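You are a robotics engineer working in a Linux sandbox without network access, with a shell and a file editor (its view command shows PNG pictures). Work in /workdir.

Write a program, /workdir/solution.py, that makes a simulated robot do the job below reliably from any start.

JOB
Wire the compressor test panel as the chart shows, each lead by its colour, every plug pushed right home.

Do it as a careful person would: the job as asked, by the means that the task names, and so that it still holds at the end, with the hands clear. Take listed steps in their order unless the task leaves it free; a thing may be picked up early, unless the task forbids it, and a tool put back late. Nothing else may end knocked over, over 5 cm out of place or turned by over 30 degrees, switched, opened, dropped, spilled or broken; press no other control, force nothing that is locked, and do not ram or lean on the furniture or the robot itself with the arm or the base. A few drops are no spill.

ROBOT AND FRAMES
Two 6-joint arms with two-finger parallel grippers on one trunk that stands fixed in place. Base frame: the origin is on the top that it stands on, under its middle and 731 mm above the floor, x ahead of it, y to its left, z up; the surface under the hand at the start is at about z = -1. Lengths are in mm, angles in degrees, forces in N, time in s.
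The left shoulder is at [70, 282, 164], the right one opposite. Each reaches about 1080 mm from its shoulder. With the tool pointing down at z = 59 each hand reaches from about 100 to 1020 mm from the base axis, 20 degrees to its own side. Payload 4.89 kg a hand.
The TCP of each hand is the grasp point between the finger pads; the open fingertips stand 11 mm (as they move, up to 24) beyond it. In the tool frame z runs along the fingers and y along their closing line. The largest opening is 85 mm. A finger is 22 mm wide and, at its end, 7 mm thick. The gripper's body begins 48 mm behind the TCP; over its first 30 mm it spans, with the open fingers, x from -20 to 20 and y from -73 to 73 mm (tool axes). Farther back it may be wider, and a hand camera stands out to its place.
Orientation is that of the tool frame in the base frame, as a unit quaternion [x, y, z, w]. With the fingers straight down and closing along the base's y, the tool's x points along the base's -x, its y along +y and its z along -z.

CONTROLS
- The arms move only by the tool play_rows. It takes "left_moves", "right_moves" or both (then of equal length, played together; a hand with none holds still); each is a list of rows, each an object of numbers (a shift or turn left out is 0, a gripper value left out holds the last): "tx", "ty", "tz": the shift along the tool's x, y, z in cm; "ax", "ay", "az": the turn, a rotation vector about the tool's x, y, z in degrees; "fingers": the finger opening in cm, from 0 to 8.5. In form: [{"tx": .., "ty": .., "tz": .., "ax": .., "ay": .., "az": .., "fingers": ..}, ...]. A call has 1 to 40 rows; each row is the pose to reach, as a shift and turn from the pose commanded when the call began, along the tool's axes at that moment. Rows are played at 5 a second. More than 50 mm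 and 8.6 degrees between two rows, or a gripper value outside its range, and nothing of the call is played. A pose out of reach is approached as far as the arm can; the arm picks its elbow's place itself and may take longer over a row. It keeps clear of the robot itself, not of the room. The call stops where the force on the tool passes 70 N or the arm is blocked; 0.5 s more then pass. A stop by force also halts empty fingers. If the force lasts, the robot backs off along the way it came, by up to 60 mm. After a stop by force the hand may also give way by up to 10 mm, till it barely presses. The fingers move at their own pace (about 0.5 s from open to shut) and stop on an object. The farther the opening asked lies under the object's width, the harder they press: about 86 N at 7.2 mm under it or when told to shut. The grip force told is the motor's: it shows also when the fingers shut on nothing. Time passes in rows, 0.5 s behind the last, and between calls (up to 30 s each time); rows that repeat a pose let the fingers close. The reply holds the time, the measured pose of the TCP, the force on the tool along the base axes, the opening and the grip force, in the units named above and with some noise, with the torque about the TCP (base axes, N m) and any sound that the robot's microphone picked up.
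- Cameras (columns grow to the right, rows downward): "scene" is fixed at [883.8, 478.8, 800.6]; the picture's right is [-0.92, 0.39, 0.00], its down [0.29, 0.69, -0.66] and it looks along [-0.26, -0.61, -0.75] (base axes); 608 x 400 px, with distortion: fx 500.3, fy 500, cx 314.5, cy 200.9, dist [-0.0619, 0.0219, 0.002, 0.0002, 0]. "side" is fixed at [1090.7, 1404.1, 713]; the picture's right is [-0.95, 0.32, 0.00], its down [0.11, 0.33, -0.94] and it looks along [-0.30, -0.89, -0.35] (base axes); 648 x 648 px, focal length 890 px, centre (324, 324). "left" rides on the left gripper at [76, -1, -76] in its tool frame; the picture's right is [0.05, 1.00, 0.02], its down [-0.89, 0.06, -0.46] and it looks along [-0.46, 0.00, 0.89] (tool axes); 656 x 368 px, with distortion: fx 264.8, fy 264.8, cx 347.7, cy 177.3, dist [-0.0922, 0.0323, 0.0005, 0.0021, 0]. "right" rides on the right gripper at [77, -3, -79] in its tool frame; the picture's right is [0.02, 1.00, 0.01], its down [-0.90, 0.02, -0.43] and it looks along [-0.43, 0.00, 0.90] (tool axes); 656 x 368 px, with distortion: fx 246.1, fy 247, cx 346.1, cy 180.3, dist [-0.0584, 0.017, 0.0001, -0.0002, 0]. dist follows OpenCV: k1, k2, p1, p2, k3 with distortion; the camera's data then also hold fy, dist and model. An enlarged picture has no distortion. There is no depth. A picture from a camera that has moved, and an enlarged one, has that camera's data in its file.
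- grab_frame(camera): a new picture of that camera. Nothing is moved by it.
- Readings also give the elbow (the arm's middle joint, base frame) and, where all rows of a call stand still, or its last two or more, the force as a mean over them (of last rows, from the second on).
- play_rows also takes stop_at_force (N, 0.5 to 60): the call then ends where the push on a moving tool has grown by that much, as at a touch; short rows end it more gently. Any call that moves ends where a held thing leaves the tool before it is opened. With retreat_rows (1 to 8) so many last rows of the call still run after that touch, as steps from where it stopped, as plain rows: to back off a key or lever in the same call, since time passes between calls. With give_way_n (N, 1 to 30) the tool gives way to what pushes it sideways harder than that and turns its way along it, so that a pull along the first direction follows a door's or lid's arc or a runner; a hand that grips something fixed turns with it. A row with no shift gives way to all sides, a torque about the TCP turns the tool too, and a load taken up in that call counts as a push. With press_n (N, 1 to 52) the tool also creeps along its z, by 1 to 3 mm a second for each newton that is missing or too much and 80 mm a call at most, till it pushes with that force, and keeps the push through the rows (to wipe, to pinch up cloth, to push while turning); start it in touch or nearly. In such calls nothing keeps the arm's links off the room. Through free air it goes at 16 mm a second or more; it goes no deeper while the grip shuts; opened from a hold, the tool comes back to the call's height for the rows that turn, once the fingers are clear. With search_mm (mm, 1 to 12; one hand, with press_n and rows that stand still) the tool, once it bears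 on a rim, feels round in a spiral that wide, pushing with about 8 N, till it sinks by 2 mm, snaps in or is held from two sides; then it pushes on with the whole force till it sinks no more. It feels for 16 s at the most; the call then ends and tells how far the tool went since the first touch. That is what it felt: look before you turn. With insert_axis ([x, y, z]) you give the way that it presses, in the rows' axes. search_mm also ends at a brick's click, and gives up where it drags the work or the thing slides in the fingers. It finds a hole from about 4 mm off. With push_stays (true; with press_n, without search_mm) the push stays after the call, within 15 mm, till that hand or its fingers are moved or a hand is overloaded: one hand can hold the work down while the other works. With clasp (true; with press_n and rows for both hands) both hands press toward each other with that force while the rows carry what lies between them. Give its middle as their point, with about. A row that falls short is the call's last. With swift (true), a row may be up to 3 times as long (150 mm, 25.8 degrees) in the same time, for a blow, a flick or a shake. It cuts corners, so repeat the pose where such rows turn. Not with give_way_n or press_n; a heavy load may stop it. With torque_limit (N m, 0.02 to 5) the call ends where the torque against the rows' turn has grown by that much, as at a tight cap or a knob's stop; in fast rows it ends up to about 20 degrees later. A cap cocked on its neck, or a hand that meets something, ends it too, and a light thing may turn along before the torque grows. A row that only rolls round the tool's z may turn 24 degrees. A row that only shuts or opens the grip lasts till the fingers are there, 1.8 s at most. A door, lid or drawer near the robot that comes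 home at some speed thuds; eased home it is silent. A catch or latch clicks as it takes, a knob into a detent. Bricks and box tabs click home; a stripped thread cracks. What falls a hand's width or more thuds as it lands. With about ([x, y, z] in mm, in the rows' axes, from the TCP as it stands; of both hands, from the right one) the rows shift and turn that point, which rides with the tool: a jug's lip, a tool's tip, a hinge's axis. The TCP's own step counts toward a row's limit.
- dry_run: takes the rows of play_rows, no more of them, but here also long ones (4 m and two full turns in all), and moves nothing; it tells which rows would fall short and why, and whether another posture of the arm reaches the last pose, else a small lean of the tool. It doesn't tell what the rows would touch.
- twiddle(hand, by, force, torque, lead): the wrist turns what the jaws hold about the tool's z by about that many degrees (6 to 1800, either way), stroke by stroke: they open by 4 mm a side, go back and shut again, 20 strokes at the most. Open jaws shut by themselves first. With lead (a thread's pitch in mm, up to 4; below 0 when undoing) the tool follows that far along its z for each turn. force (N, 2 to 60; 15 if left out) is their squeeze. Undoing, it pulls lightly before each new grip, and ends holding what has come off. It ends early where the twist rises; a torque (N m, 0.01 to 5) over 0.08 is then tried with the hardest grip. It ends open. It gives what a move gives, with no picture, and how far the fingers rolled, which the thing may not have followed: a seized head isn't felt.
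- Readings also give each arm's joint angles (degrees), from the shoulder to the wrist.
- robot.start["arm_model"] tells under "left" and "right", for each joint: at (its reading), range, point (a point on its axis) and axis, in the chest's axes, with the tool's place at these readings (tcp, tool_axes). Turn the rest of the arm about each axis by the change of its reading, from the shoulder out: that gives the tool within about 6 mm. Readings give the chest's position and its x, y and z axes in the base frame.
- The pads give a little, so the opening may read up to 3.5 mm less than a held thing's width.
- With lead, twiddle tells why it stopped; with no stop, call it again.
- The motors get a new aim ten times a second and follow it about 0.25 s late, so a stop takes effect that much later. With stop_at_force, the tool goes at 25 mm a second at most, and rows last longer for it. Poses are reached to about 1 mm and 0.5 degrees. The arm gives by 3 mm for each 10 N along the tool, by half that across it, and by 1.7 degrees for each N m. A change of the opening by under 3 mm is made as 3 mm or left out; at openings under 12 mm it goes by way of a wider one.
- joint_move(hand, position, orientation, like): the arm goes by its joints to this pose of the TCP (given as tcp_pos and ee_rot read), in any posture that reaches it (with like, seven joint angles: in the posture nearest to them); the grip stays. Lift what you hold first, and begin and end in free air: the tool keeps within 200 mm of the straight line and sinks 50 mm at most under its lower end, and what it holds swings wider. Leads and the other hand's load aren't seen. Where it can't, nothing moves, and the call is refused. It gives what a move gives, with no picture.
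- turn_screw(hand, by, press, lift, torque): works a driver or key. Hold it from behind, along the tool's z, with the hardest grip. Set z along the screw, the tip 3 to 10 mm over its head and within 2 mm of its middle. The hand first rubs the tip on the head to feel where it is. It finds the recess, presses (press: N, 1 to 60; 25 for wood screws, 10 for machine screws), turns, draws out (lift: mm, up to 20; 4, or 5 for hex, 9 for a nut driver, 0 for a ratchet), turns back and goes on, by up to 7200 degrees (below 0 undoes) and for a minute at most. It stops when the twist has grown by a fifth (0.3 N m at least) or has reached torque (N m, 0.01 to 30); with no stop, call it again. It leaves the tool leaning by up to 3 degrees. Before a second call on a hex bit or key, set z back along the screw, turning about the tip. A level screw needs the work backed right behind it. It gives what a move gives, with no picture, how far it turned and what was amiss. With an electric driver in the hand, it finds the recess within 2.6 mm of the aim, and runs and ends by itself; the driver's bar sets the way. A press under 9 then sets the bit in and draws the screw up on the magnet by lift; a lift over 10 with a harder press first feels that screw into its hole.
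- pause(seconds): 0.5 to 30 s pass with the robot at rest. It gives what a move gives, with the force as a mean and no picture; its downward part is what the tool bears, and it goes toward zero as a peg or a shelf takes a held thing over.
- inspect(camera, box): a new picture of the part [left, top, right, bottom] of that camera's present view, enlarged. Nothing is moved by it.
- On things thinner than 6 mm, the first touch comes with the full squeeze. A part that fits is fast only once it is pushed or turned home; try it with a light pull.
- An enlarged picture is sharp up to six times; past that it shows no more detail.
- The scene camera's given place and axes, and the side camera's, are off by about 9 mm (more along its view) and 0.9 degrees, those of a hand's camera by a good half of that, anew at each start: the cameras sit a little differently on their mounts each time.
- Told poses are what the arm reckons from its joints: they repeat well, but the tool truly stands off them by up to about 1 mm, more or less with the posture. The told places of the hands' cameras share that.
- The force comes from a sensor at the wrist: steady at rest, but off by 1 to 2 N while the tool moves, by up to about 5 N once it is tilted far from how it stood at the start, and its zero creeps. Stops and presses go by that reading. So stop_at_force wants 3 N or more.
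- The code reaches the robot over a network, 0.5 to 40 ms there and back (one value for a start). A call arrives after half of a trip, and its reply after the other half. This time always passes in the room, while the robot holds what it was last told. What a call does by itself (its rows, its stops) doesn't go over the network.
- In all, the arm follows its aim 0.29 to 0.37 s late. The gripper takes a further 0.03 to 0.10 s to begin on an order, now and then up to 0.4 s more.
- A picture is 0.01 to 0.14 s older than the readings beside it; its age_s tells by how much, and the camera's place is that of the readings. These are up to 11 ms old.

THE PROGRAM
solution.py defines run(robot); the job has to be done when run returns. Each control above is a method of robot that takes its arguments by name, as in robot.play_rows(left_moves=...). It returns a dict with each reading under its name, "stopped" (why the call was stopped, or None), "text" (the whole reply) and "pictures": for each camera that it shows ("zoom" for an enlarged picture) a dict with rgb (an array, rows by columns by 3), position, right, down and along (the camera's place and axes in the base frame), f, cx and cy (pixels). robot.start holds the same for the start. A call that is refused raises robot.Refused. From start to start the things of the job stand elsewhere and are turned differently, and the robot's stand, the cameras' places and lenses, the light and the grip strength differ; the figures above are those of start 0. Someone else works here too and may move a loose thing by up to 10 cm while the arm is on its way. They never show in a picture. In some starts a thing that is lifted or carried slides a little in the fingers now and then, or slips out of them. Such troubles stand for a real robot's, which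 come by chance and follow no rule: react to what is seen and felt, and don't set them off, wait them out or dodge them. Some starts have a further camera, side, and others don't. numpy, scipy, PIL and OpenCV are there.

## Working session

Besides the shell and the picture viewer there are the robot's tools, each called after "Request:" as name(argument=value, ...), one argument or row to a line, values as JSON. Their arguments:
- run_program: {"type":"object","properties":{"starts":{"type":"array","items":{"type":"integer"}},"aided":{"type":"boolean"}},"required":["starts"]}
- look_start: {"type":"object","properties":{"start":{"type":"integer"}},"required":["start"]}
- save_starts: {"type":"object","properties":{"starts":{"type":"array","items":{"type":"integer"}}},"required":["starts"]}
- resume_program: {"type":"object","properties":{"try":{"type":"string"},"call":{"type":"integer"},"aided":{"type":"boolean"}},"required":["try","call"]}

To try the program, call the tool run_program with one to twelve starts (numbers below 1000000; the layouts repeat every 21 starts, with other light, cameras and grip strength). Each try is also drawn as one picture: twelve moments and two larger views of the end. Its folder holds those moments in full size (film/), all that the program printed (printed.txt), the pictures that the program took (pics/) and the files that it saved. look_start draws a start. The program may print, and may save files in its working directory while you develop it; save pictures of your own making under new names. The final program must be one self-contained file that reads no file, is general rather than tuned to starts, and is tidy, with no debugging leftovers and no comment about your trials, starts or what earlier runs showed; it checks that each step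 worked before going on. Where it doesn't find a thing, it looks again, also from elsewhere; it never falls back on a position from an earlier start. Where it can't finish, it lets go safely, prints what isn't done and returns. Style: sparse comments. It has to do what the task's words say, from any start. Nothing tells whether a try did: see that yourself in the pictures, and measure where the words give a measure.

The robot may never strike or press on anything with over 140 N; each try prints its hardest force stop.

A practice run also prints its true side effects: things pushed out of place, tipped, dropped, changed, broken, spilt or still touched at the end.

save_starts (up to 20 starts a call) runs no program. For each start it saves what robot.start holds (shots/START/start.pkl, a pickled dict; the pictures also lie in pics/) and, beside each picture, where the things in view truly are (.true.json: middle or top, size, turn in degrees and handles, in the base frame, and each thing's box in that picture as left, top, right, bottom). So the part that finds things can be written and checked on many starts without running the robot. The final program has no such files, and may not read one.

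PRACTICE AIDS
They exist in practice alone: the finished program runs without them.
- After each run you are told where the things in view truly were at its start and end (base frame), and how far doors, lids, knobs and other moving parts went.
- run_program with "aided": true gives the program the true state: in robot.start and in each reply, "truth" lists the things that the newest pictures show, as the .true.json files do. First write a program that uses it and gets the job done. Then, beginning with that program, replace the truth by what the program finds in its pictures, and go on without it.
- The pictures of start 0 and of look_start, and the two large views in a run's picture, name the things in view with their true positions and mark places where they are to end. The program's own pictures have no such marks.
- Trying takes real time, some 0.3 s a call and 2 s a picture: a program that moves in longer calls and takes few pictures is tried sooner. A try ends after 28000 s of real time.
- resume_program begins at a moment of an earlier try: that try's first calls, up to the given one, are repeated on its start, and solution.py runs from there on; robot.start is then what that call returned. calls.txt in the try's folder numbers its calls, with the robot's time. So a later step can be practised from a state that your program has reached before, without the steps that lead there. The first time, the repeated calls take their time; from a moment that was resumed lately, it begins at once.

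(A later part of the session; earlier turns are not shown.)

```bash
cd /workdir && ls runs/027_start49 | head -80; cut -c1-200 runs/027_start49/log.txt | tail -60
```

```text
calls.txt
d001_setup.pkl
d002_survey.pkl
d003_hover.pkl
d004_survey.pkl
d005_hover.pkl
d006_survey.pkl
d007_hover.pkl
d008_held.pkl
d009_survey.pkl
d010_hover.pkl
d011_held.pkl
d012_survey.pkl
d013_hover.pkl
d014_held.pkl
d015_survey.pkl
d016_hover.pkl
d017_held.pkl
d018_survey.pkl
d019_survey.pkl
d020_survey.pkl
d021_survey.pkl
d022_survey.pkl
d023_hover.pkl
d024_held.pkl
d025_survey.pkl
d026_hover.pkl
d027_held.pkl
d028_survey.pkl
d029_survey.pkl
d030_survey.pkl
d031_survey.pkl
d032_survey.pkl
d033_survey.pkl
d034_survey.pkl
d035_survey.pkl
d036_survey.pkl
d037_survey.pkl
d038_hover.pkl
d039_held.pkl
d040_survey.pkl
d041_hover.pkl
d042_held.pkl
d043_survey.pkl
d044_hover.pkl
d045_held.pkl
film
film.png
log.txt
pics
printed.txt
solution.py
961.5 2567 loose whi0.87(41,379,-43,6) blu0.87(17,489,-44,25) whi0.83(76,332,-44,51) blu0.81(48,432,-44,3)
961.5 2573   grasp 415 blue left 7 170.0 170.0 [ 17 489 -44] 8 plug 21.15 [34 -4  6] 23.2
977.2 2595   close [('blue', 0.88, 2), ('blue', 0.88, 3), ('blue', 0.43, 4), ('blue', 0.88, 2), ('blue', 0.89, 2), ('blue', 0.42, 8)]
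977.2 2595   grasp 408 blue left 7 170.0 170.0 [ 18 488 -42] 0 plug 18.33 [22  1 -4] 19.32
983.5 2605   shut 9.88 [ 0.4  0.3 -0.3]
983.5 2605   hoist 432 432 0 False [[0, 0], [0, 0], [0, 0], [0, 0], [0, 0], [0, 0]]
1003.5 2686   back [-0.11 -0.21 -0.17] [-1.   0.2 -0.7] [59 10  7]
1003.5 2687   held 0.69 [ 0.63 -0.    1.12] -0.06 [  0 -39   0]
1006.5 2703   push 0 4.45 [ 5.35 -0.08  0.81] [ 8.4  -0.78 -0.1 ] [-2.8  -0.31 -0.5 ]
1007.7 2711   push 5.4 2.45 [3.35 0.12 1.01] [18.41 -2.76 -1.8 ] [-10.3   -1.52   1.8 ]
1008.9 2720   push 10.8 0.65 [1.15 0.51 0.81] [30.21 -2.83 -4.3 ] [-19.     0.15   3.1 ]
1010.0 2727   :: heard: snap
1010.0 2727   push 15.75 -1.95 [-2.65  1.    0.91] [33.5  -1.62 -3.7 ] [-31.59  -3.18   8.3 ]
1015.7 2743 panel 33 [-2.06  0.45 -0.03  0.59  0.  ]
1015.7 2743   seat S yellow 0.76 3.61
1015.7 2743   seat T2A red 0.7 1.37
1015.7 2749 loose whi0.83(47,378,-43,7) whi0.82(81,331,-44,51) blu0.82(93,144,-32,-104)
1015.7 2749   grasp 149 blue right 5 None 170.0 [ 93 144 -32] 0 plug 16.47 [-103    2    0] 19.32
1027.2 2764   close [('blue', 0.92, 1), ('blue', 0.92, 1), ('blue', 0.92, 1), ('blue', 0.92, 1)]
1027.2 2764   grasp 137 blue right 5 None 170.0 [ 94 144 -32] 0 plug 5.0 [-103   -1    0] 19.32
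1033.1 2774   shut 9.88 [-0.4  0.3 -0.7]
1033.1 2775   way 1 30 [ 20.07 500.    75.42 500.    23.76]
1040.9 2802   back [ 0.55 -0.63 -0.07] [-0.6  0.4 -0.4] [-59 -19  -8]
1040.9 2803   held 0.69 [ 0.27 -0.    0.28] -1.21 [ 0 29  0]
1043.8 2816   push 0 5.15 [ 4.66 -0.    0.23] [ 9.91  1.52 -0.5 ] [-4.98  2.04  0.3 ]
1045.1 2823   push 5.02 3.45 [ 3.06 -0.19  0.43] [20.31  1.34 -4.6 ] [-15.79   1.82   2.1 ]
1046.1 2831   push 9.94 2.45 [ 0.45 -1.07 -0.27] [25.28 -2.6  -6.7 ] [-30.68   2.44   2.  ]
1047.4 2837   push 15.94 1.14 [-1.25 -1.76  0.03] [ 40.38  -2.82 -10.1 ] [-45.77   3.46   4.4 ]
1048.4 2844   push 19.85 -1.56 [-3.45 -1.84  0.03] [ 46.08  -3.26 -11.7 ] [-55.19   1.84   6.  ]
1049.5 2849   push 23.33 -4.56 [-5.76 -2.12  0.43] [ 49.88  -2.89 -12.2 ] [-61.17   4.28   9.  ]
1050.5 2855   :: heard: snap
1050.5 2855   push 25.86 -8.37 [-6.56 -2.41  0.53] [ 56.45  -6.05 -14.6 ] [-57.36   5.15   1.4 ]
1051.0 2859   :: stopped in row 1 (left hand): the force on the tool passed its limit at 70 N (the readings are from after the stop); the commanded pose is now the measured one
1055.3 2890 FAILED a lead is still in the fingers
1061.0 2927   :: stopped in row 26 (right hand): the force on the tool changed by as much as was asked; the commanded pose now lies on the row's line, as far along as the tool got
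1066.4 3004 panel 0 [0. 0. 0. 0. 0.]
1066.4 3004 FAILED the panel was lost from sight
1069.2 3047 panel 1 [ 5.99 -7.28  0.    1.06  0.  ]
1069.2 3047 FAILED the panel was lost from sight
1072.0 3070 panel 0 [0. 0. 0. 0. 0.]
1072.0 3070 FAILED the panel was lost from sight
1074.9 3090 panel 1 [-2.61  9.09 -0.   -0.67 -0.  ]
1074.9 3090 FAILED the panel was lost from sight
1077.8 3110 panel 1 [ 2.78 -1.61 -0.    0.6   0.  ]
1077.8 3110 FAILED the panel was lost from sight
1080.6 3132 panel 2 [ 1.58  3.33  0.    0.29 -0.  ]
1080.6 3132 FAILED the panel was lost from sight
1083.4 3152 panel 2 [ 2.26  2.07 -0.    0.44 -0.  ]
1083.4 3152 FAILED the panel was lost from sight
1086.2 3171 panel 2 [ 2.37  2.5  -0.    0.46 -0.  ]
1086.2 3171 FAILED the panel was lost from sight
1089.0 3191 panel 2 [ 1.54  1.75  0.    0.3  -0.  ]
1089.0 3191 FAILED the panel was lost from sight
1091.7 3207 panel 1 [ 1.94  2.56 -0.    0.37 -0.  ]
1091.7 3207 FAILED the panel was lost from sight
1094.4 3227 panel 2 [ 2.06  1.08  0.    0.41 -0.  ]
1094.4 3227 FAILED the panel was lost from sight
1097.1 3242 panel 2 [ 2.08 -0.07  0.    0.43  0.  ]
1097.1 3242 FAILED the panel was lost from sight
1100.3 3258 withdrawn [array([91.17]), array([109.84])]
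```

View /workdir/runs/027_start49/film.png

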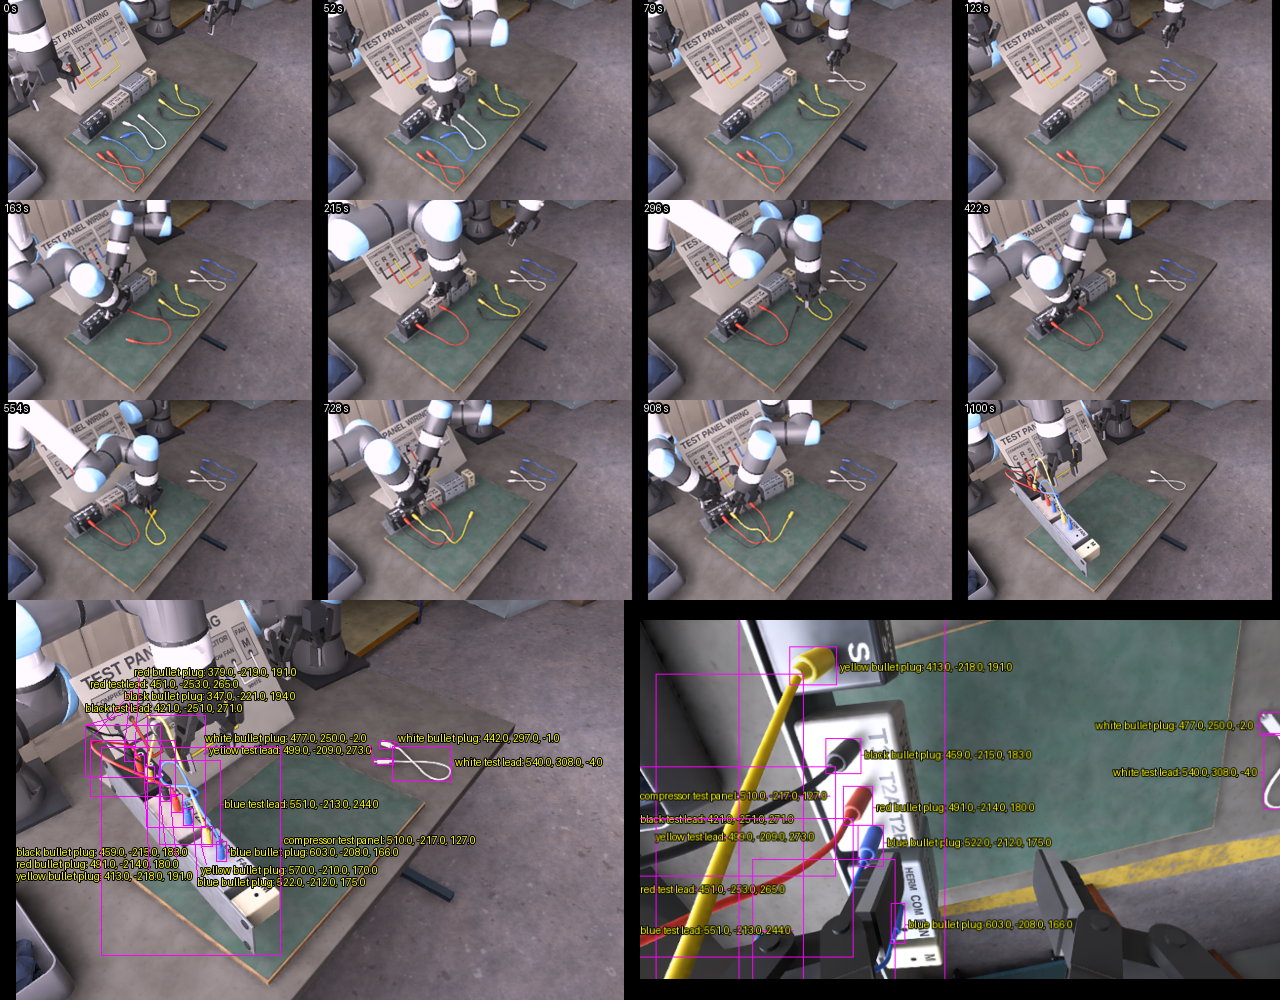

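```bash
cd /workdir && cut -c1-170 runs/027_start49/log.txt | head -n -52 | grep -v "close \|  held \|  way " | tail -130
```

```text
634.0 1663   push 23.97 -3.41 [-3.4   0.54  3.87] [51.99 -3.35 -3.8 ] [-52.71  -5.12  21.9 ]
640.9 1682 panel 34 [-1.1  -0.68 -0.12 -0.43 -0.  ]
640.9 1682   seat S yellow 0.81 4.92
640.9 1682   seat T1 black 0.59 2.48
640.9 1682   seat T2A red 0.71 1.21
640.9 1688 loose whi0.84(46,371,-43,3) blu0.84(57,424,-44,-1) whi0.84(79,323,-45,48) yel0.83(112,58,-32,-60) blu0.83(30,482,-44,21)
640.9 1688 AGAIN S 4.92
654.4 1711   back [-0.42 -0.59  1.3 ] [-15.01  -8.95  19.5 ] [33 40 -5]
658.7 1725   push 0 4.96 [5.16 0.26 0.09] [12.1  -0.38  0.2 ] [-6.47  0.62  6.7 ]
660.0 1733   push 4.47 2.97 [ 3.44 -0.03  0.79] [19.34 -1.55  0.3 ] [-15.11  -2.73   8.9 ]
661.4 1739   push 9.64 1.94 [2.04 0.06 0.59] [28.58 -2.75  0.2 ] [-27.58  -4.93  15.7 ]
662.6 1744   push 14.99 1.54 [1.54 0.09 1.09] [40.4  -2.81 -0.9 ] [-39.99  -3.13  19.3 ]
663.6 1749   push 18.89 0.06 [0.07 0.49 1.89] [47.72 -4.39 -6.7 ] [-46.39  -4.62  20.9 ]
664.7 1755   push 21.96 -2.13 [-2.12  0.73  2.69] [50.74 -4.08 -6.2 ] [-56.23  -4.88  22.8 ]
665.5 1759   push 24.28 -4.35 [-4.24  0.46  2.89] [50.77 -3.58 -4.9 ] [-61.58  -5.44  25.2 ]
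671.5 1777 panel 34 [-1.33 -1.16  0.02 -0.38 -0.  ]
671.5 1777   seat S yellow 0.79 4.84
671.5 1777   seat T1 black 0.59 2.42
671.5 1777   seat T2A red 0.73 1.36
671.5 1783 loose whi0.88(78,324,-45,48) blu0.88(28,483,-43,21) blu0.87(56,425,-44,0) whi0.86(45,372,-43,4) yel0.84(113,59,-32,-60)
671.5 1783 AGAIN S 4.84
684.8 1804   back [-0.68 -0.41  1.68] [-2.4  -1.66  4.4 ] [33 40 -5]
689.1 1822   push 0 3.95 [ 4.94 -0.16  0.07] [10.39 -0.4   0.4 ] [-4.34 -2.25  6.6 ]
690.2 1826   push 4.9 2.06 [2.95 0.16 0.77] [21.56 -4.76  0.1 ] [-13.52   0.08   9.1 ]
691.2 1833   push 9.51 1.36 [1.25 0.15 0.87] [27.67 -3.01  0.  ] [-22.64  -1.69  13.  ]
692.5 1839   push 15.09 0.86 [0.55 0.19 1.17] [41.57 -5.12 -0.1 ] [-34.51  -4.41  15.4 ]
693.5 1845   push 18.7 -0.23 [-0.33  0.55  1.47] [49.11 -6.45 -2.3 ] [-45.75  -2.96  18.7 ]
694.5 1850   push 21.42 -2.84 [-2.52  0.77  2.07] [49.5  -6.68 -6.5 ] [-51.56  -3.02  22.9 ]
695.6 1853   push 24.05 -5.14 [-4.83  0.71  2.37] [49.8  -6.59 -6.6 ] [-59.34  -2.47  26.4 ]
701.5 1872 panel 35 [-1.43 -0.58  0.14 -0.38 -0.  ]
701.5 1872   seat S yellow 0.63 3.92
701.5 1872   seat T1 black 0.55 2.97
701.5 1872   seat T2A red 0.72 1.42
701.5 1878 loose blu0.85(27,485,-44,21) whi0.85(77,325,-44,48) yel0.85(114,61,-31,-61) blu0.82(55,426,-44,0) whi0.82(44,373,-43,4)
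701.5 1878 AGAIN T1 2.97
715.7 1895   back [-1.92  0.7  -0.17] [-1.22 -0.34  0.3 ] [ 32 -29  -1]
719.8 1903   push 0 1.25 [2.76 0.32 1.09] [8.7  1.66 0.1 ] [-1.2   0.06  0.5 ]
721.0 1910   push 5.33 -0.37 [ 1.24 -0.    2.09] [19.45  0.5   1.  ] [-7.81  0.    0.8 ]
722.3 1917   push 10.46 -3.42 [-2.9  -0.79  1.89] [25.07 -3.09 -0.2 ] [-16.     0.42   1.6 ]
723.5 1923   push 16.46 -4.36 [-5.04 -1.48  1.89] [34.91 -2.59 -0.7 ] [-29.69   4.83   5.4 ]
724.7 1930   :: heard: snap
724.7 1930   push 21.73 -5.76 [-7.65 -1.55  2.49] [44.29 -3.27 -7.7 ] [-45.07   3.62   6.6 ]
730.7 1946 panel 31 [-5.15 -1.6  -0.09 -1.52 -0.  ]
730.7 1967   seat S yellow 0.71 4.13
730.7 1967   seat T2A red 0.71 1.16
730.7 1973 loose blu0.89(19,486,-44,23) yel0.86(117,65,-32,-60) blu0.84(48,429,-44,1) whi0.83(74,328,-44,50) whi0.80(40,375,-43,5)
730.7 1973 AGAIN S 4.13
764.6 2018   back [ 0.56  0.51 -0.18] [-0.81 -0.28  0.7 ] [31 29  0]
768.7 2029   push 0 2.38 [ 3.79  0.19 -0.23] [10.69 -0.37  0.2 ] [-1.11 -0.57  1.  ]
769.8 2033   push 4.83 1.88 [2.18 0.03 0.17] [18.65 -2.26  0.4 ] [-9.85 -1.86  2.5 ]
771.0 2039   push 10.16 1.59 [1.2  0.55 0.27] [32.19 -5.   -1.5 ] [-25.33  -1.07   6.5 ]
772.0 2044   push 14.62 0.99 [0.5  0.47 0.77] [42.49 -4.96 -3.1 ] [-34.69  -3.14   6.4 ]
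773.1 2050   push 18.0 0.1 [-0.7   0.8   1.07] [45.87 -5.84 -2.2 ] [-43.82  -0.41  11.5 ]
774.1 2055   push 21.53 -1.8 [-2.39  1.04  1.67] [50.38 -5.35 -8.4 ] [-53.97  -2.06  14.3 ]
775.0 2059   push 23.93 -5.0 [-4.59  1.2   2.17] [51.47 -5.78 -7.3 ] [-61.13  -4.28  19.2 ]
780.5 2074 panel 35 [-2.18 -0.71  0.01 -0.3  -0.  ]
780.5 2074   seat S yellow 0.75 4.1
780.5 2074   seat T2A red 0.72 1.41
780.5 2080 loose blu0.90(18,487,-44,24) blu0.88(48,430,-44,1) yel0.86(118,66,-32,-60) whi0.86(40,376,-43,6) whi0.83(74,329,-45,50)
780.5 2080 AGAIN S 4.1
794.7 2103   back [ 0.21 -0.2   0.41] [-1.01 -0.48  0.3 ] [31 29  0]
799.0 2114   push 0 2.09 [3.49 0.44 0.07] [8.36 2.94 0.1 ] [-0.81 -0.58  0.6 ]
800.2 2120   push 5.41 1.38 [ 1.99  0.37 -0.13] [18.59 -0.56  0.2 ] [-11.44  -1.78   3.3 ]
801.5 2126   push 10.76 0.88 [0.99 0.49 0.37] [31.92 -4.43 -1.7 ] [-21.66  -3.08   5.4 ]
802.5 2132   push 15.28 0.08 [-0.11  0.51  0.47] [41.82 -4.62 -4.1 ] [-35.46  -2.51   9.5 ]
803.5 2136   push 18.83 -0.81 [-1.1   0.83  0.87] [49.13 -4.26 -4.8 ] [-42.71  -0.16  11.8 ]
804.6 2141   push 21.55 -2.51 [-2.79  1.16  1.37] [50.42 -4.49 -2.7 ] [-47.84  -1.56  13.3 ]
805.4 2144   push 23.94 -5.22 [-5.1   0.81  1.77] [49.97 -2.08 -8.8 ] [-57.57  -3.17  17.3 ]
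811.2 2156 panel 34 [-2.07 -0.35 -0.02 -0.41 -0.  ]
811.2 2156   seat R red 0.6 -1.22
811.2 2157   seat S yellow 0.73 3.45
811.2 2157   seat T2A red 0.66 1.43
811.2 2163 loose yel0.87(120,68,-31,-61) blu0.85(47,430,-44,2) blu0.83(17,487,-44,24) whi0.83(73,330,-45,51) whi0.80(39,377,-43,6)
811.2 2163 AGAIN S 3.45
826.4 2182   back [-0.04  0.6  -0.17] [-0.8   0.01  0.3 ] [30 29  0]
830.5 2190   push 0 1.16 [3.06 0.37 0.69] [8.43 2.59 0.4 ] [-0.8   0.11  1.  ]
831.7 2196   push 5.39 0.46 [1.66 0.28 0.89] [19.96 -2.95  0.4 ] [-10.08   1.43   3.2 ]
832.9 2200   push 10.4 0.16 [0.96 0.49 0.99] [30.86 -3.69  0.3 ] [-19.8    0.05   6.2 ]
834.0 2205   push 15.19 -0.54 [-0.13  0.81  0.89] [42.34 -4.93 -1.7 ] [-29.41  -0.93   9.2 ]
835.0 2210   push 18.6 -0.74 [-1.53  0.92  1.29] [47.25 -4.29 -2.5 ] [-39.4    0.09  11.8 ]
836.0 2214   push 21.79 -2.93 [-3.83  1.25  1.79] [49.95 -4.43 -2.5 ] [-47.63  -1.7   14.1 ]
837.1 2219   push 24.3 -5.63 [-6.03  1.28  2.39] [49.68 -2.02 -6.1 ] [-55.    -0.01  16.4 ]
843.0 2235 panel 34 [-2.57 -0.53  0.01 -0.39 -0.  ]
843.0 2235   seat S yellow 0.75 3.95
843.0 2235   seat T2A red 0.72 1.43
843.0 2242 loose blu0.89(16,488,-44,25) yel0.85(122,69,-32,-61) blu0.84(47,431,-44,2) whi0.83(74,331,-45,51) whi0.83(39,378,-43,7)
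843.0 2242 AGAIN S 3.95
857.9 2265   back [ 0.79  0.39 -0.28] [-1.7  -0.59  0.5 ] [30 29  0]
862.0 2274   push 0 3.31 [3.31 0.57 0.08] [10.5   0.44  0.4 ] [-1.8  -0.39  0.5 ]
863.0 2280   push 4.87 2.11 [2.51 0.57 0.38] [20.78 -3.32  0.1 ] [-14.9    0.38   4.2 ]
864.1 2284   push 9.68 1.82 [2.02 0.77 0.18] [32.18 -4.38 -0.1 ] [-21.1   -0.28   5.8 ]
865.1 2289   push 14.13 1.31 [1.22 0.78 0.48] [42.18 -4.04 -3.  ] [-34.    -0.41   9.8 ]
866.2 2292   push 17.59 -0.28 [-0.48  0.99  1.18] [47.98 -4.27 -2.8 ] [-43.51  -1.65  12.1 ]
867.3 2296   push 20.6 -2.58 [-2.78  1.2   1.78] [50.18 -4.18 -2.1 ] [-49.11  -2.42  13.9 ]
868.1 2299   push 23.05 -4.78 [-4.98  1.41  1.88] [50.68 -3.99 -8.4 ] [-54.42  -4.09  15.4 ]
873.9 2315 panel 35 [-1.55  0.02 -0.07 -0.21 -0.  ]
873.9 2337   seat S yellow 0.73 3.75
873.9 2338   seat T2A red 0.72 1.24
873.9 2344 loose blu0.88(16,488,-44,24) yel0.86(123,70,-32,-62) blu0.84(47,431,-44,2) whi0.84(74,331,-45,51) whi0.81(39,378,-43,7)
873.9 2344 AGAIN S 3.75
907.8 2390   back [ 0.14 -0.07 -0.01] [-0.7 -0.1  0.7] [30 29  0]
912.7 2401   push 0 2.53 [3.73 0.62 0.75] [10.6  -0.02  0.2 ] [-0.5  0.   0.6]
913.8 2407   push 4.85 1.93 [2.43 0.53 0.85] [20.5  -0.54  0.3 ] [-12.1   -0.78   3.7 ]
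914.8 2411   push 9.73 1.43 [1.83 0.83 0.95] [31.49 -3.66  0.1 ] [-19.9    0.24   5.6 ]
915.9 2416   push 14.35 0.83 [1.23 1.03 1.05] [42.39 -3.98 -0.9 ] [-29.4   -1.54   8.8 ]
916.9 2421   push 17.75 -0.07 [-0.07  1.03  1.65] [49.29 -4.2  -2.  ] [-36.71  -2.93   9.8 ]
917.9 2425   push 20.43 -1.87 [-2.17  1.03  1.75] [50.29 -4.2  -1.8 ] [-43.4   -1.12  11.8 ]
918.8 2428   push 22.86 -3.87 [-4.17  1.34  2.35] [51.39 -5.1  -1.2 ] [-48.7  -2.3  13. ]
925.1 2442 panel 34 [-2.23 -0.26  0.02 -0.3  -0.  ]
925.1 2442   seat S yellow 0.72 3.67
925.1 2443   seat T2A red 0.71 1.45
925.1 2449 loose yel0.86(125,71,-32,-63) blu0.84(16,489,-44,25) whi0.82(75,332,-44,51) blu0.82(47,432,-44,2) whi0.79(40,379,-43,7)
925.1 2449   grasp 148 yellow right 6 None 60.0 [125  71 -32] 0 plug 14.52 [-63   1   0] 19.32
936.8 2466   grasp 139 yellow right 6 None 60.0 [126  72 -32] 0 plug 5.43 [-62  -1   0] 19.32
942.7 2477   shut 9.88 [-0.4  0.1 -0.7]
949.3 2510   back [-0.72  0.74  0.67] [-0.9 -0.1  0.8] [ 29 -39   0]
952.2 2526   push 0 4.45 [5.15 0.09 1.08] [ 9.19  2.43 -0.1 ] [-2.5  -0.01  0.8 ]
953.5 2533   push 5.2 2.35 [ 3.25 -0.11  1.18] [19.79  2.07 -2.6 ] [-13.6    1.16   5.  ]
954.7 2539   push 10.25 0.25 [ 1.35 -0.42  1.18] [28.09  2.99 -4.9 ] [-20.91   3.93   6.1 ]
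955.9 2545   :: heard: snap
955.9 2545   push 15.73 -3.85 [-2.25 -0.43  0.78] [35.29  3.62 -6.3 ] [-26.61   2.91   7.3 ]
961.5 2561 panel 35 [-0.8  -0.22 -0.07  0.05 -0.  ]
961.5 2561   seat S yellow 0.75 3.58
961.5 2561   seat T2A red 0.71 1.28
961.5 2567 loose whi0.87(41,379,-43,6) blu0.87(17,489,-44,25) whi0.83(76,332,-44,51) blu0.81(48,432,-44,3)
961.5 2573   grasp 415 blue left 7 170.0 170.0 [ 17 489 -44] 8 plug 21.15 [34 -4  6] 23.2
977.2 2595   grasp 408 blue left 7 170.0 170.0 [ 18 488 -42] 0 plug 18.33 [22  1 -4] 19.32
983.5 2605   shut 9.88 [ 0.4  0.3 -0.3]
983.5 2605   hoist 432 432 0 False [[0, 0], [0, 0], [0, 0], [0, 0], [0, 0], [0, 0]]
1003.5 2686   back [-0.11 -0.21 -0.17] [-1.   0.2 -0.7] [59 10  7]
```

```bash
cd /workdir && cut -c1-190 runs/027_start56/log.txt | grep -v "  held \|  way \| push " | head -120
```

```text
0.0 2 rough [481.75  34.    48.    -3.     1.17] [163.46  46.33 246.26   1.21   1.  ]
15.3 45 cal True [474.34  37.5   47.71  -3.7    1.19] [156.8   51.15 261.15   1.22   1.  ] ['black', 'red', 'yellow', 'black', 'red', 'blue', 'yellow', 'blue', 'white', 'white']
43.0 123 loose whi0.95(31,56,-34,-22) yel0.91(35,156,-34,8) whi0.89(90,2,-33,-55) blu0.88(51,-96,-35,42) blu0.87(106,-102,-35,-7) yel0.86(116,211,-34,26) red0.85(110,-204,-35,10) red0.84(24,
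43.0 124   grasp 397 black right None -340.0 -290.0 [ 83  79 -33] 0 plug 6.18 [-38   0   0] 19.95
52.6 138   close [('black', 0.8, 1), ('black', 0.79, 1), ('black', 0.8, 1), ('black', 0.8, 1)]
52.6 138   grasp 309 black right None -340.0 -290.0 [ 84  79 -34] 0 plug 14.69 [-38   0   0] 19.95
58.5 152   shut 10.05 [-0.6 -1.5  4. ]
58.5 152   hoist 124 124 0 False [[0, 0], [15, -1], [0, 0], [0, 0], [0, 0], [0, 0]]
76.7 210   laid [  85.56 -290.    -26.38] -0.5 12.0
83.0 228 loose whi0.95(31,56,-34,-21) yel0.92(35,156,-34,7) blu0.90(51,-95,-35,41) yel0.90(115,211,-34,23) whi0.89(88,2,-33,-50) red0.89(25,-165,-35,30) blu0.84(106,-102,-34,-5) red0.83(109,
83.0 228   grasp 576 yellow right None -70.0 -120.0 [ 35 156 -34] 0 plug 19.69 [3 0 0] 19.95
94.4 243   close [('yellow', 0.95, 1), ('yellow', 0.96, 1), ('yellow', 0.96, 1), ('yellow', 0.95, 1)]
94.4 243   grasp 561 yellow right None -70.0 -120.0 [ 36 155 -33] 0 plug 5.0 [3 0 0] 19.95
100.4 253   shut 10.05 [-0.3 -0.6  0.6]
100.4 253   hoist 211 211 0 False [[15, -1], [30, -2], [0, 0], [0, 0], [0, 0], [0, 0]]
117.8 304   laid [  65.11 -122.38  -15.61] 0.96 12.0
124.1 329 loose whi0.94(31,55,-33,-20) blu0.90(106,-99,-34,-7) yel0.89(141,-87,-32,-11) blu0.88(51,-95,-34,39) whi0.86(88,2,-33,-50) red0.85(26,-168,-34,22) red0.82(109,-204,-34,9) yel0.81(6
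124.1 329   grasp 315 white right 9 90.0 90.0 [ 31  55 -33] 0 plug 17.08 [-24   0   0] 19.95
136.0 345   close [('white', 0.86, 1), ('white', 0.89, 1), ('white', 0.92, 0), ('white', 0.89, 0)]
136.0 345   grasp 305 white right 9 90.0 90.0 [ 32  55 -33] 0 plug 6.82 [-23   0  -1] 19.95
142.3 358   shut 10.05 [ 0.1 -0.4 -0.2]
142.3 358   hoist 2 2 0 False [[0, 0], [0, 0], [0, 0], [0, 0], [0, 0], [0, 0]]
160.5 417   back [-0.24  0.58 -0.56] [ 0.16 -0.99  0.3 ] [-63 -20  -6]
160.5 419   local 3 [ 1.4  -0.43 -0.    0.16 -0.  ]
164.7 437   :: heard: snap
170.6 457 loose red0.89(25,-168,-35,23) blu0.89(106,-101,-34,-4) blu0.87(51,-96,-35,38) red0.85(109,-205,-34,10) whi0.84(131,94,-31,25) yel0.83(141,-88,-33,-11) yel0.78(60,-118,-33,-22) bla0
170.6 457   grasp 131 white right 8 None 100.0 [131  94 -31] 0 plug 30.02 [31  3 -5] 23.83
182.4 474   close [('white', 0.87, 2), ('white', 0.87, 2), ('white', 0.87, 2), ('white', 0.87, 2)]
182.4 474   grasp 110 white right 8 None 100.0 [132  96 -32] 0 plug 9.11 [25  0  1] 19.95
188.5 482   shut 10.05 [-0.4 -0.7  0.8]
193.9 503   back [ 0.25  0.06 -0.96] [ 0.05 -0.8   0.7 ] [-33 -20  -6]
198.1 523   :: heard: snap
203.6 544 loose blu0.90(106,-101,-34,-4) blu0.87(52,-96,-34,38) red0.87(26,-168,-35,23) yel0.86(142,-88,-33,-11) red0.85(109,-205,-34,10) yel0.79(60,-118,-33,-22) bla0.70(111,-352,-48,17) bl
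203.6 544   grasp 277 blue right 7 10.0 10.0 [ 106 -101  -34] 0 plug 49.59 [11  0  0] 27.96
215.4 560   close [('blue', 0.91, 0), ('blue', 0.9, 0), ('blue', 0.44, 10), ('blue', 0.92, 0), ('blue', 0.92, 0), ('blue', 0.53, 6)]
215.4 562   grasp 284 blue right 7 10.0 10.0 [ 106 -101  -34] 16 plug 41.74 [ 2  0 15] 23.83
222.8 574   shut 10.05 [-1.1 -1.1  2.2]
222.8 574   hoist -96 -96 11 False [[0, 0], [0, 0], [0, 0], [0, 0], [0, 0], [0, 0]]
239.3 630   back [-1.42  0.37 -0.78] [-2.55 -0.86 -0.4 ] [ -3 -20  -6]
243.5 645   :: heard: snap
248.8 657 panel 40 [ 0.68 -0.08 -0.04 -0.26  0.  ]
248.8 666 loose blu0.87(101,-15,-33,96) red0.87(26,-168,-35,24) yel0.86(53,-107,-34,25) red0.84(109,-205,-35,10) yel0.80(86,-74,-34,62) bla0.71(79,-292,-45,-15) bla0.67(111,-350,-47,22)
248.8 666   grasp 150 blue right 5 None 10.0 [101 -15 -33] 0 plug 31.99 [92  1  0] 19.95
261.9 684   close [('blue', 0.97, 1), ('blue', 0.97, 1), ('blue', 0.42, 9), ('blue', 0.97, 1), ('blue', 0.97, 1), ('blue', 0.42, 9)]
261.9 684   grasp 129 blue right 5 None 10.0 [102 -16 -33] 0 plug 11.37 [92  0  0] 19.95
267.9 696   shut 10.05 [-0.7 -0.1  0.3]
275.5 731   back [1.13 0.43 0.76] [ 0.26 -0.88  0.9 ] [-63 -20  -6]
279.7 752   :: heard: snap
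285.7 776 loose red0.88(26,-168,-35,24) yel0.85(53,-107,-34,25) red0.83(109,-205,-35,10) yel0.81(86,-74,-34,62) bla0.68(111,-350,-48,22) bla0.68(80,-291,-44,-16)
285.7 776   grasp 260 yellow right 6 -80.0 -80.0 [  53 -107  -34] 0 plug 21.84 [21  1 -4] 19.95
296.8 793   close [('yellow', 0.93, 2), ('yellow', 0.94, 2), ('yellow', 0.93, 2), ('yellow', 0.92, 1)]
296.8 793   grasp 243 yellow right 6 -80.0 -80.0 [  54 -108  -32] 0 plug 5.0 [21  1 -3] 19.95
302.6 802   shut 10.05 [-0.3  0.3  0.3]
302.6 802   hoist -74 -74 0 False [[0, 0], [0, 0], [0, 0], [0, 0], [0, 0], [0, 0]]
319.7 868   back [-0.69  0.51 -0.26] [ 1.1  -1.43  0.5 ] [-33 -30  -5]
323.9 888   :: heard: snap
329.0 908 loose yel0.91(120,-102,-34,69) red0.89(26,-169,-35,24) red0.85(110,-205,-35,9) bla0.70(112,-350,-47,24) bla0.68(80,-291,-44,-18)
329.0 908   grasp 174 yellow right 2 None -80.0 [ 120 -102  -34] 0 plug 62.32 [65 -1  0] 19.95
340.5 929   close [('yellow', 0.95, 1), ('yellow', 0.95, 1), ('yellow', 0.95, 1), ('yellow', 0.95, 1)]
340.5 929   grasp 117 yellow right 2 None -80.0 [ 121 -103  -33] 0 plug 5.11 [65  0  0] 19.95
346.5 940   shut 10.05 [-0.3  0.2  0.4]
353.7 970   back [-1.03  0.84 -0.36] [-1.54 -0.91  1.9 ] [ -3 -40  -5]
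357.9 991   :: heard: snap
363.4 1014 loose red0.87(26,-169,-35,24) red0.85(110,-205,-35,10) bla0.71(80,-292,-44,-18) bla0.69(112,-351,-48,22)
363.4 1014   grasp 292 red right 4 -200.0 -200.0 [  26 -169  -35] 0 plug 36.08 [10  0  0] 23.83
375.5 1029   close [('red', 0.84, 1), ('red', 0.84, 1), ('red', 0.84, 1), ('red', 0.84, 1)]
375.5 1030   grasp 273 red right 4 -200.0 -200.0 [  27 -169  -34] 8 plug 13.15 [20 -2  7] 19.95
382.3 1042   shut 10.05 [-0.8 -0.5  0.9]
382.3 1042   hoist -205 -205 5 False [[0, 0], [0, 0], [0, 0], [0, 0], [0, 0], [0, 0]]
400.2 1102   back [ 0.19  0.91 -0.19] [ 0.17 -0.99  1.1 ] [-33 -30  -5]
404.4 1123   :: heard: snap
409.8 1146 loose red0.84(87,-198,-35,29) bla0.68(80,-291,-44,-17) bla0.66(111,-350,-48,22)
409.8 1148   grasp 153 red right 1 None -200.0 [  87 -198  -35] 0 plug 41.19 [15  0  0] 23.83
422.7 1167   close [('red', 0.9, 1), ('red', 0.91, 1), ('red', 0.47, 10), ('red', 0.9, 1), ('red', 0.91, 1), ('red', 0.46, 10)]
422.7 1167   grasp 117 red right 1 None -200.0 [  87 -198  -34] 0 plug 5.01 [25  0  0] 19.95
428.6 1179   shut 10.05 [-0.4 -0.9  0.8]
434.9 1207   back [-1.16  0.77 -0.57] [-2.83  0.31  1.1 ] [ -3 -40  -5]
439.2 1230   :: heard: snap
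444.7 1254 loose bla0.69(111,-352,-49,17) bla0.68(79,-291,-43,-17)
444.7 1254   grasp 367 black right 3 -210.0 -210.0 [  79 -291  -43] 0 plug 13.42 [-21  -3  -7] 19.95
456.2 1270   close [('black', 0.78, 1), ('black', 0.77, 1), ('black', 0.76, 1), ('black', 0.75, 1)]
456.2 1270   grasp 327 black right 3 -210.0 -210.0 [  80 -292  -44] 0 plug 7.96 [-19  -3  -9] 19.95
462.3 1280   shut 10.05 [-0.2 -0.6  0.3]
462.3 1280   hoist -352 -352 0 False [[0, 0], [0, 0], [0, 0], [0, 0], [0, 0], [0, 0]]
480.5 1334   :: stopped in row 19 (left hand): the force on the tool passed its limit at 94 N (the readings are from after the stop); the commanded pose is now the measured one
480.5 1334   back [-4.    1.5   5.54] [ 0.83 -1.95  1.3 ] [ -3 -40  -5]
485.4 1358   :: stopped in row 3 (right hand): the force on the tool changed by as much as was asked; the commanded pose now lies on the row's line, as far along as the tool got
485.4 1358   laid [  85.72 -210.    -15.65] 12.76 12.0
491.6 1377 loose bla0.65(81,-208,-31,3)
491.6 1378   grasp 435 black left 3 -210.0 -210.0 [  81 -208  -31] 0 plug 59.34 [  0   0 -14] 19.95
502.7 1395   close [('black', 0.83, 2), ('black', 0.83, 2), ('black', 0.44, 9), ('black', 0.83, 1), ('black', 0.83, 1), ('black', 0.48, 18), ('black', 0.45, 9)]
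502.7 1396   grasp 421 black left 3 -210.0 -210.0 [  81 -208  -29] 8 plug 90.42 [-9 -1 -7] 23.83
509.1 1406   :: stopped in row 11 (left hand): the force on the tool changed by as much as was asked; the commanded pose now lies on the row's line, as far along as the tool got
509.1 1406   landed [ 1.08 -0.28  5.11 -0.1  -0.35 -0.48] [-1.1 -0.6  2.8] 24.0
512.0 1415 FAILED the fingers did not get hold of the black lead
515.7 1450   seat R red 0.66 -1.1
515.7 1456 loose bla0.63(81,-208,-32,2)
515.7 1456   grasp 651 black left 3 -210.0 -210.0 [  81 -208  -32] 0 plug 263.46 [-41  -8  -9] 38.41
526.5 1508   close [('black', 0.83, 2), ('black', 0.82, 2), ('black', 0.58, 18), ('black', 0.48, 4), ('black', 0.84, 2), ('black', 0.81, 2), ('black', 0.59, 18)]
526.5 1510   grasp 589 black left 3 -210.0 -210.0 [  81 -208  -29] 0 plug 261.88 [ 40   9 -11] 38.41
535.5 1528   landed [ 1.3  -0.98  3.84 -0.04 -0.61 -0.37] [ 2.7 -2.2  7.4] 39.3
536.5 1534   shut 0.0 [ 2.5  1.7 10.5]
540.2 1542 FAILED the fingers did not get hold of the black lead
543.9 1555 loose bla0.72(84,-209,-32,10)
543.9 1555   grasp 642 black left 3 -210.0 -210.0 [  84 -209  -32] 8 plug 295.04 [-32  -1  -2] 38.41
553.7 1569   close [('black', 0.85, 1), ('black', 0.84, 1), ('black', 0.53, 17), ('black', 0.85, 1), ('black', 0.79, 2), ('black', 0.53, 17)]
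553.7 1570   grasp 638 black left 3 -210.0 -210.0 [  85 -208  -31] 8 plug 306.81 [-32   0  -1] 38.41
559.8 1581   shut 11.8 [-1.4 -1.4  5.1]
563.9 1590 FAILED the fingers did not get hold of the black lead
567.6 1602 loose bla0.61(84,-205,-31,-22)
567.6 1602   grasp 708 black left 3 -210.0 -210.0 [  84 -205  -31] 0 plug 312.65 [-66  -8  -3] 38.41
577.4 1647   close [('black', 0.83, 0), ('black', 0.83, 0), ('black', 0.41, 9), ('black', 0.83, 0), ('black', 0.83, 0)]
577.4 1647   grasp 653 black left 3 -210.0 -210.0 [  84 -205  -30] 0 plug 325.73 [-65  -7  -3] 38.41
583.4 1660   shut 19.34 [ 0.1 -0.7  1.5]
587.5 1670 FAILED the fingers did not get hold of the black lead
591.2 1679   seat R red 0.64 -1.01
591.2 1685 loose bla0.59(86,-206,-33,-28)
591.2 1686   grasp 767 black right 3 -210.0 -210.0 [  86 -206  -33] 32 plug 207.21 [-22  11  27] 23.83
601.5 1702   close [('black', 0.81, 2), ('black', 0.81, 2), ('black', 0.45, 28), ('black', 0.82, 2), ('black', 0.82, 1), ('black', 0.45, 28)]
601.5 1704   grasp 774 black right 3 -210.0 -210.0 [  87 -206  -31] 32 plug 293.28 [-9  3 21] 27.96
```

```bash
cd /workdir && cut -c1-150 runs/027_start49/log.txt | grep -v "close \|  way \|loose " | sed -n 10,125p; tail -5 runs/027_start49/printed.txt
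```

```text
101.0 229   shut 9.88 [-0.6  0.   0.7]
101.0 229   hoist -146 -146 0 False [[0, 0], [-15, -3], [0, 0], [0, 0], [0, 0], [0, 0]]
120.0 292   laid [ 86.69 460.   -25.65] -0.45 11.2
126.3 314   grasp 325 red right 4 -100.0 -100.0 [  73 -210  -32] 0 plug 77.29 [10  0  0] 17.94
137.9 327   grasp 318 red right 4 -100.0 -100.0 [  74 -209  -31] 8 plug 66.94 [ 9 -1  7] 17.94
145.2 335   shut 9.88 [0.5 0.  0.1]
145.2 335   hoist -184 -184 5 False [[0, 0], [0, 0], [0, 0], [0, 0], [0, 0], [0, 0]]
163.5 386   back [-0.68  0.11  0.31] [-1.56  0.36  0.7 ] [ 42 -27 -14]
163.5 387   held 0.75 [0.23 0.   0.87] -2.59 [15 27 15]
166.4 399   push 0 4.12 [ 5.5  -0.49  0.66] [ 6.93 -0.67 -1.4 ] [-3.11  0.3   0.2 ]
167.7 404   push 5.77 2.12 [ 3.04 -0.95  0.76] [18.95  0.78 -2.2 ] [-9.69 -0.65  0.8 ]
168.9 410   push 11.03 0.59 [ 0.44 -1.08  1.06] [28.68  0.7  -5.1 ] [-21.6    1.57   0.5 ]
170.2 418   push 16.36 -2.49 [-4.1  -1.67  1.76] [33.35  1.37 -9.2 ] [-34.49  -0.08   0.5 ]
171.4 423   push 22.02 -3.17 [-4.66 -1.85  2.16] [48.71 -1.03 -9.  ] [-45.43   3.25   3.9 ]
172.4 426   push 24.84 -5.59 [-6.96 -2.04  2.16] [49.75  0.37 -8.4 ] [-52.5    5.08   4.2 ]
173.5 429   push 27.41 -8.78 [-9.94 -2.49  2.66] [49.95 -1.42 -8.5 ] [-58.03   3.78   4.9 ]
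179.0 442 panel 34 [-3.13 -1.54  0.03 -1.16 -0.  ]
179.0 442   seat T2A red 0.72 1.23
179.0 449   grasp 137 red right 1 None -100.0 [ 118 -100  -32] 0 plug 20.23 [41  0  0] 19.34
190.0 463   grasp 122 red right 1 None -100.0 [118 -99 -32] 0 plug 5.24 [41  0  0] 19.34
196.0 470   shut 9.88 [-0.3 -0.1 -0.1]
202.1 492   back [ 0.69 -0.   -0.42] [-1.68  0.25  0.6 ] [-48 -27 -13]
202.1 493   held 0.63 [-0.33  0.   -0.37] 2.58 [11 19  3]
205.1 508   push 0 6.1 [ 4.76 -0.09 -0.58] [10.26  0.21 -5.2 ] [-7.37  0.92  1.1 ]
206.1 512   push 4.94 3.96 [ 2.63 -0.05 -0.18] [19.42  1.06 -8.5 ] [-18.47   1.09   2.2 ]
207.4 517   push 10.08 1.04 [-0.38 -0.24 -0.28] [25.5   0.81 -6.6 ] [-27.76   1.09   3.1 ]
208.6 523   :: heard: snap
208.6 523   push 16.08 -1.71 [-2.75 -0.36  0.42] [ 37.58  -0.07 -10.4 ] [-40.46   2.92   4.3 ]
214.8 538 panel 36 [-0.77 -0.95 -0.11 -0.32 -0.  ]
214.8 538   seat T2A red 0.71 1.5
214.8 545   grasp 305 black left 0 60.0 60.0 [106  67 -33] 0 plug 13.98 [-21   0   2] 19.34
225.8 561   grasp 288 black left 0 60.0 60.0 [106  67 -32] 0 plug 5.0 [-21   0   0] 19.34
232.2 572   shut 9.88 [-0.5  0.5  0.8]
232.2 572   hoist 145 145 0 False [[0, 0], [0, 0], [0, 0], [0, 0], [0, 0], [0, 0]]
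250.9 642   back [-0.18 -0.26  0.69] [-0.55 -0.7   1.3 ] [71 30 -1]
250.9 643   held 0.69 [ 0.05  0.   -1.46] -2.17 [ 11 -19  -4]
253.9 653   push 0 5.47 [ 6.33 -0.23  0.12] [ 8.73 -0.24 -1.1 ] [-0.79 -0.86  0.8 ]
255.2 659   push 5.32 3.88 [ 3.72 -0.01  0.42] [15.65 -0.32 -0.8 ] [-12.67  -0.59   1.2 ]
256.4 663   push 11.32 1.59 [1.12 0.21 0.42] [23.96 -2.61 -1.1 ] [-27.88  -3.63   5.1 ]
257.6 667   :: heard: snap
257.6 667   push 17.32 -2.46 [-2.83 -0.11  0.72] [31.12 -1.   -2.4 ] [-41.06  -6.27   7.3 ]
263.8 677 panel 35 [-1.34 -0.16 -0.03 -0.31 -0.  ]
263.8 699   seat T2A red 0.7 1.28
263.8 706   grasp 123 black right 3 None 60.0 [ 96  72 -32] 0 plug 6.45 [-54   1   1] 19.33
297.4 752   grasp 122 black right 3 None 60.0 [ 97  73 -32] 0 plug 5.0 [-54  -1   0] 19.33
303.3 762   shut 9.88 [-0.2 -0.5 -0.3]
310.8 796   back [-2.05  0.03  0.32] [-1.55  0.41  0.9 ] [-48 -27 -13]
310.8 796   held 0.69 [-1.33  0.    1.77] -1.22 [10 29  5]
313.5 809   push 0 4.35 [ 4.74 -0.13 -0.44] [ 8.42 -0.74 -6.4 ] [-4.61  0.4   0.9 ]
314.8 816   push 5.4 2.35 [ 2.35 -0.37 -0.34] [19.61 -0.81 -7.  ] [-15.09   2.05   1.9 ]
316.0 824   push 10.49 1.18 [-0.22 -0.98 -0.14] [26.28 -1.1  -9.1 ] [-26.44   1.85   1.7 ]
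317.2 831   push 16.42 0.12 [-2.04 -1.44  0.16] [ 40.69   0.14 -10.6 ] [-40.68   1.49   2.6 ]
318.3 836   push 20.25 -1.27 [-3.45 -1.88  0.86] [ 49.48  -0.27 -12.4 ] [-49.     2.72   5.5 ]
319.3 841   push 22.88 -3.49 [-5.55 -2.18  1.06] [ 51.33  -1.75 -11.4 ] [-59.06   2.36   6.8 ]
320.3 847   :: stopped in row 1 (left hand): the force on the tool passed its limit at 70 N (the readings are from after the stop); the commanded pose
320.3 847   push 25.05 -5.13 [-7.07 -2.69  0.96] [-4.53 -0.74  2.1 ] [-4.92  0.36  2.3 ]
326.5 862 panel 31 [-3.63 -3.04  0.1  -1.24  0.  ]
326.5 862   seat C black 0.61 -1.4
326.5 862   seat T1 black 0.64 2.62
326.5 862   seat T2A red 0.7 1.28
326.5 868 AGAIN T1 2.62
339.5 886   back [-1.06  0.77  0.41] [-1.56 -0.23  0.7 ] [ 39 -28 -13]
343.8 894   push 0 1.53 [2.43 0.16 0.35] [10.76  2.89  0.6 ] [-1.41  0.04  0.4 ]
344.8 900   push 4.81 0.24 [ 0.06 -0.64  0.35] [18.42  0.84  0.1 ] [-11.48  -0.63   2.1 ]
346.1 905   push 10.21 -0.7 [-1.83 -1.02  0.55] [29.5   2.67 -1.9 ] [-24.06  -3.51   2.4 ]
347.3 910   push 15.33 -1.46 [-3.1  -1.31  1.35] [41.88  0.91 -4.3 ] [-36.62  -0.41   4.4 ]
348.4 915   push 18.86 -2.1 [-4.04 -1.45  1.75] [49.18  0.85 -6.5 ] [-45.69  -1.77   5.5 ]
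349.4 921   push 21.57 -4.97 [-6.39 -1.55  1.85] [50.81  0.87 -8.2 ] [-52.47  -0.48   8.3 ]
350.2 924   push 23.86 -6.73 [-7.84 -1.7   2.25] [ 52.37   1.11 -11.7 ] [-57.28  -0.15   8.7 ]
356.0 938 panel 33 [-2.92 -1.9   0.06 -1.21 -0.  ]
356.0 960   seat T1 black 0.62 2.79
356.0 960   seat T2A red 0.7 1.34
356.0 967 AGAIN T1 2.79
390.3 1013   back [-0.54  0.03  0.45] [-1.02 -0.05  0.5 ] [-51 -28 -12]
394.6 1023   push 0 2.69 [ 2.69  0.75 -0.62] [11.    3.78  0.8 ] [-1.29 -0.51  0.4 ]
395.7 1028   push 4.75 0.66 [ 0.93 -0.19 -0.32] [20.54  2.02  0.5 ] [-14.31   1.68   2.  ]
396.7 1033   push 9.62 -0.11 [-0.54 -0.58  0.28] [31.84  1.81 -1.7 ] [-26.05   2.97   3.6 ]
397.8 1038   push 14.16 -0.67 [-2.13 -1.04  0.48] [41.5   2.15 -5.4 ] [-37.64   1.91   4.8 ]
398.8 1043   push 17.78 -1.9 [-3.05 -1.1   0.58] [48.78  2.76 -7.5 ] [-46.36   4.46   6.3 ]
399.8 1048   push 20.59 -4.47 [-5.61 -1.32  0.98] [49.32  0.35 -6.4 ] [-54.39   4.88   6.6 ]
400.9 1051   push 23.26 -6.74 [-7.88 -1.58  1.28] [ 50.57  -0.04 -12.1 ] [-58.14   5.45   7.4 ]
407.0 1064 panel 34 [-2.63 -2.19 -0.01 -0.96 -0.  ]
407.0 1064   seat T1 black 0.59 2.46
407.0 1064   seat T2A red 0.72 1.41
407.0 1072 AGAIN T1 2.46
421.9 1090   back [ 0.5   0.16 -0.26] [-1.36  0.39  0.6 ] [ 37 -29  -4]
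426.1 1098   push 0 0.98 [ 1.88 -0.21  1.09] [9.47 0.63 0.4 ] [-4.01  0.95  1.  ]
427.3 1103   push 5.13 0.43 [ 0.39 -0.81  0.99] [21.18  2.88  0.2 ] [-13.45  -2.41   1.7 ]
428.3 1109   push 9.84 -0.25 [-0.75 -1.06  0.69] [30.   -0.54 -0.1 ] [-23.74  -2.43   3.3 ]
429.6 1116   push 14.84 -1.23 [-3.31 -1.32  0.69] [39.44  0.6  -2.7 ] [-37.81  -2.74   3.7 ]
430.6 1119   push 18.98 -1.64 [-3.92 -1.34  1.19] [47.83  1.48 -6.  ] [-48.97   0.59   7.1 ]
431.6 1124   push 22.02 -4.9 [-6.78 -1.56  1.49] [50.24 -0.16 -6.4 ] [-55.49   0.87   8.2 ]
432.5 1127   push 24.46 -8.19 [-8.94 -1.87  2.09] [50.4   0.32 -7.2 ] [-60.06   2.1   10.1 ]
438.4 1138 panel 32 [-2.87 -2.    0.02 -1.39 -0.  ]
438.4 1161   seat T1 black 0.58 2.53
438.4 1161   seat T2A red 0.71 1.32
438.4 1171 AGAIN T1 2.53
472.4 1208   back [ 1.03  0.41 -0.28] [-1.3   0.04  0.4 ] [ 36 -29  -3]
476.7 1216   push 0 1.47 [1.57 0.19 0.38] [7.55 3.69 0.3 ] [-1.36  0.45  0.2 ]
477.9 1219   push 5.61 0.71 [0.46 0.11 0.78] [23.81  2.39  0.2 ] [-15.52   0.72   2.4 ]
479.0 1222   push 9.66 -0.84 [-1.53 -0.57  0.38] [29.89  1.91 -1.9 ] [-24.34   0.09   3.8 ]
480.2 1228   push 14.69 -0.85 [-3.18 -0.89  0.28] [39.43  1.76 -7.2 ] [-40.16  -2.89   4.9 ]
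481.3 1234   push 18.83 -1.79 [-4.51 -1.15  0.78] [49.2  -0.03 -6.7 ] [-48.28  -1.68   6.7 ]
482.3 1238   push 21.53 -4.83 [-6.85 -1.39  1.38] [49.38 -0.15 -6.3 ] [-54.22   0.99   8.3 ]
483.3 1243   push 24.18 -7.29 [-8.59 -1.6   1.68] [51.98  0.57 -7.9 ] [-63.17   2.89  12.4 ]
489.3 1256 panel 33 [-2.97 -1.85  0.13 -1.35 -0.  ]
489.3 1256   seat T1 black 0.6 2.48
489.3 1256   seat T2A red 0.71 1.42
489.3 1263   grasp 285 yellow left 2 60.0 60.0 [ 74 231 -33] 0 plug 15.0 [-34   0   0] 19.33
500.6 1278   grasp 275 yellow left 2 60.0 60.0 [ 74 232 -32] 0 plug 5.0 [-34   0   0] 19.33
506.9 1289   shut 9.88 [-0.2 -0.1  0.2]
506.9 1289   hoist 140 140 0 False [[0, 0], [0, 0], [0, 0], [0, 0], [0, 0], [0, 0]]
524.9 1349   :: stopped in row 20 (right hand): the force on the tool passed its limit at 70 N (the readings are from after the stop); the commanded p
524.9 1349   back [-2.72 -1.27  1.41] [-2.4 -2.2  4.4] [34 40 -4]
524.9 1349   held 0.74 [-0.3  -0.   -0.22] -0.32 [  5 -30  -3]
530.3 1367   laid [ 86.31  60.   -13.88] 0.76 11.2
Trying again: the panel was lost from sight
Trying again: the panel was lost from sight
Trying again: the panel was lost from sight
Stopped: the panel was lost from sight
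Not wired: FAN, M
```

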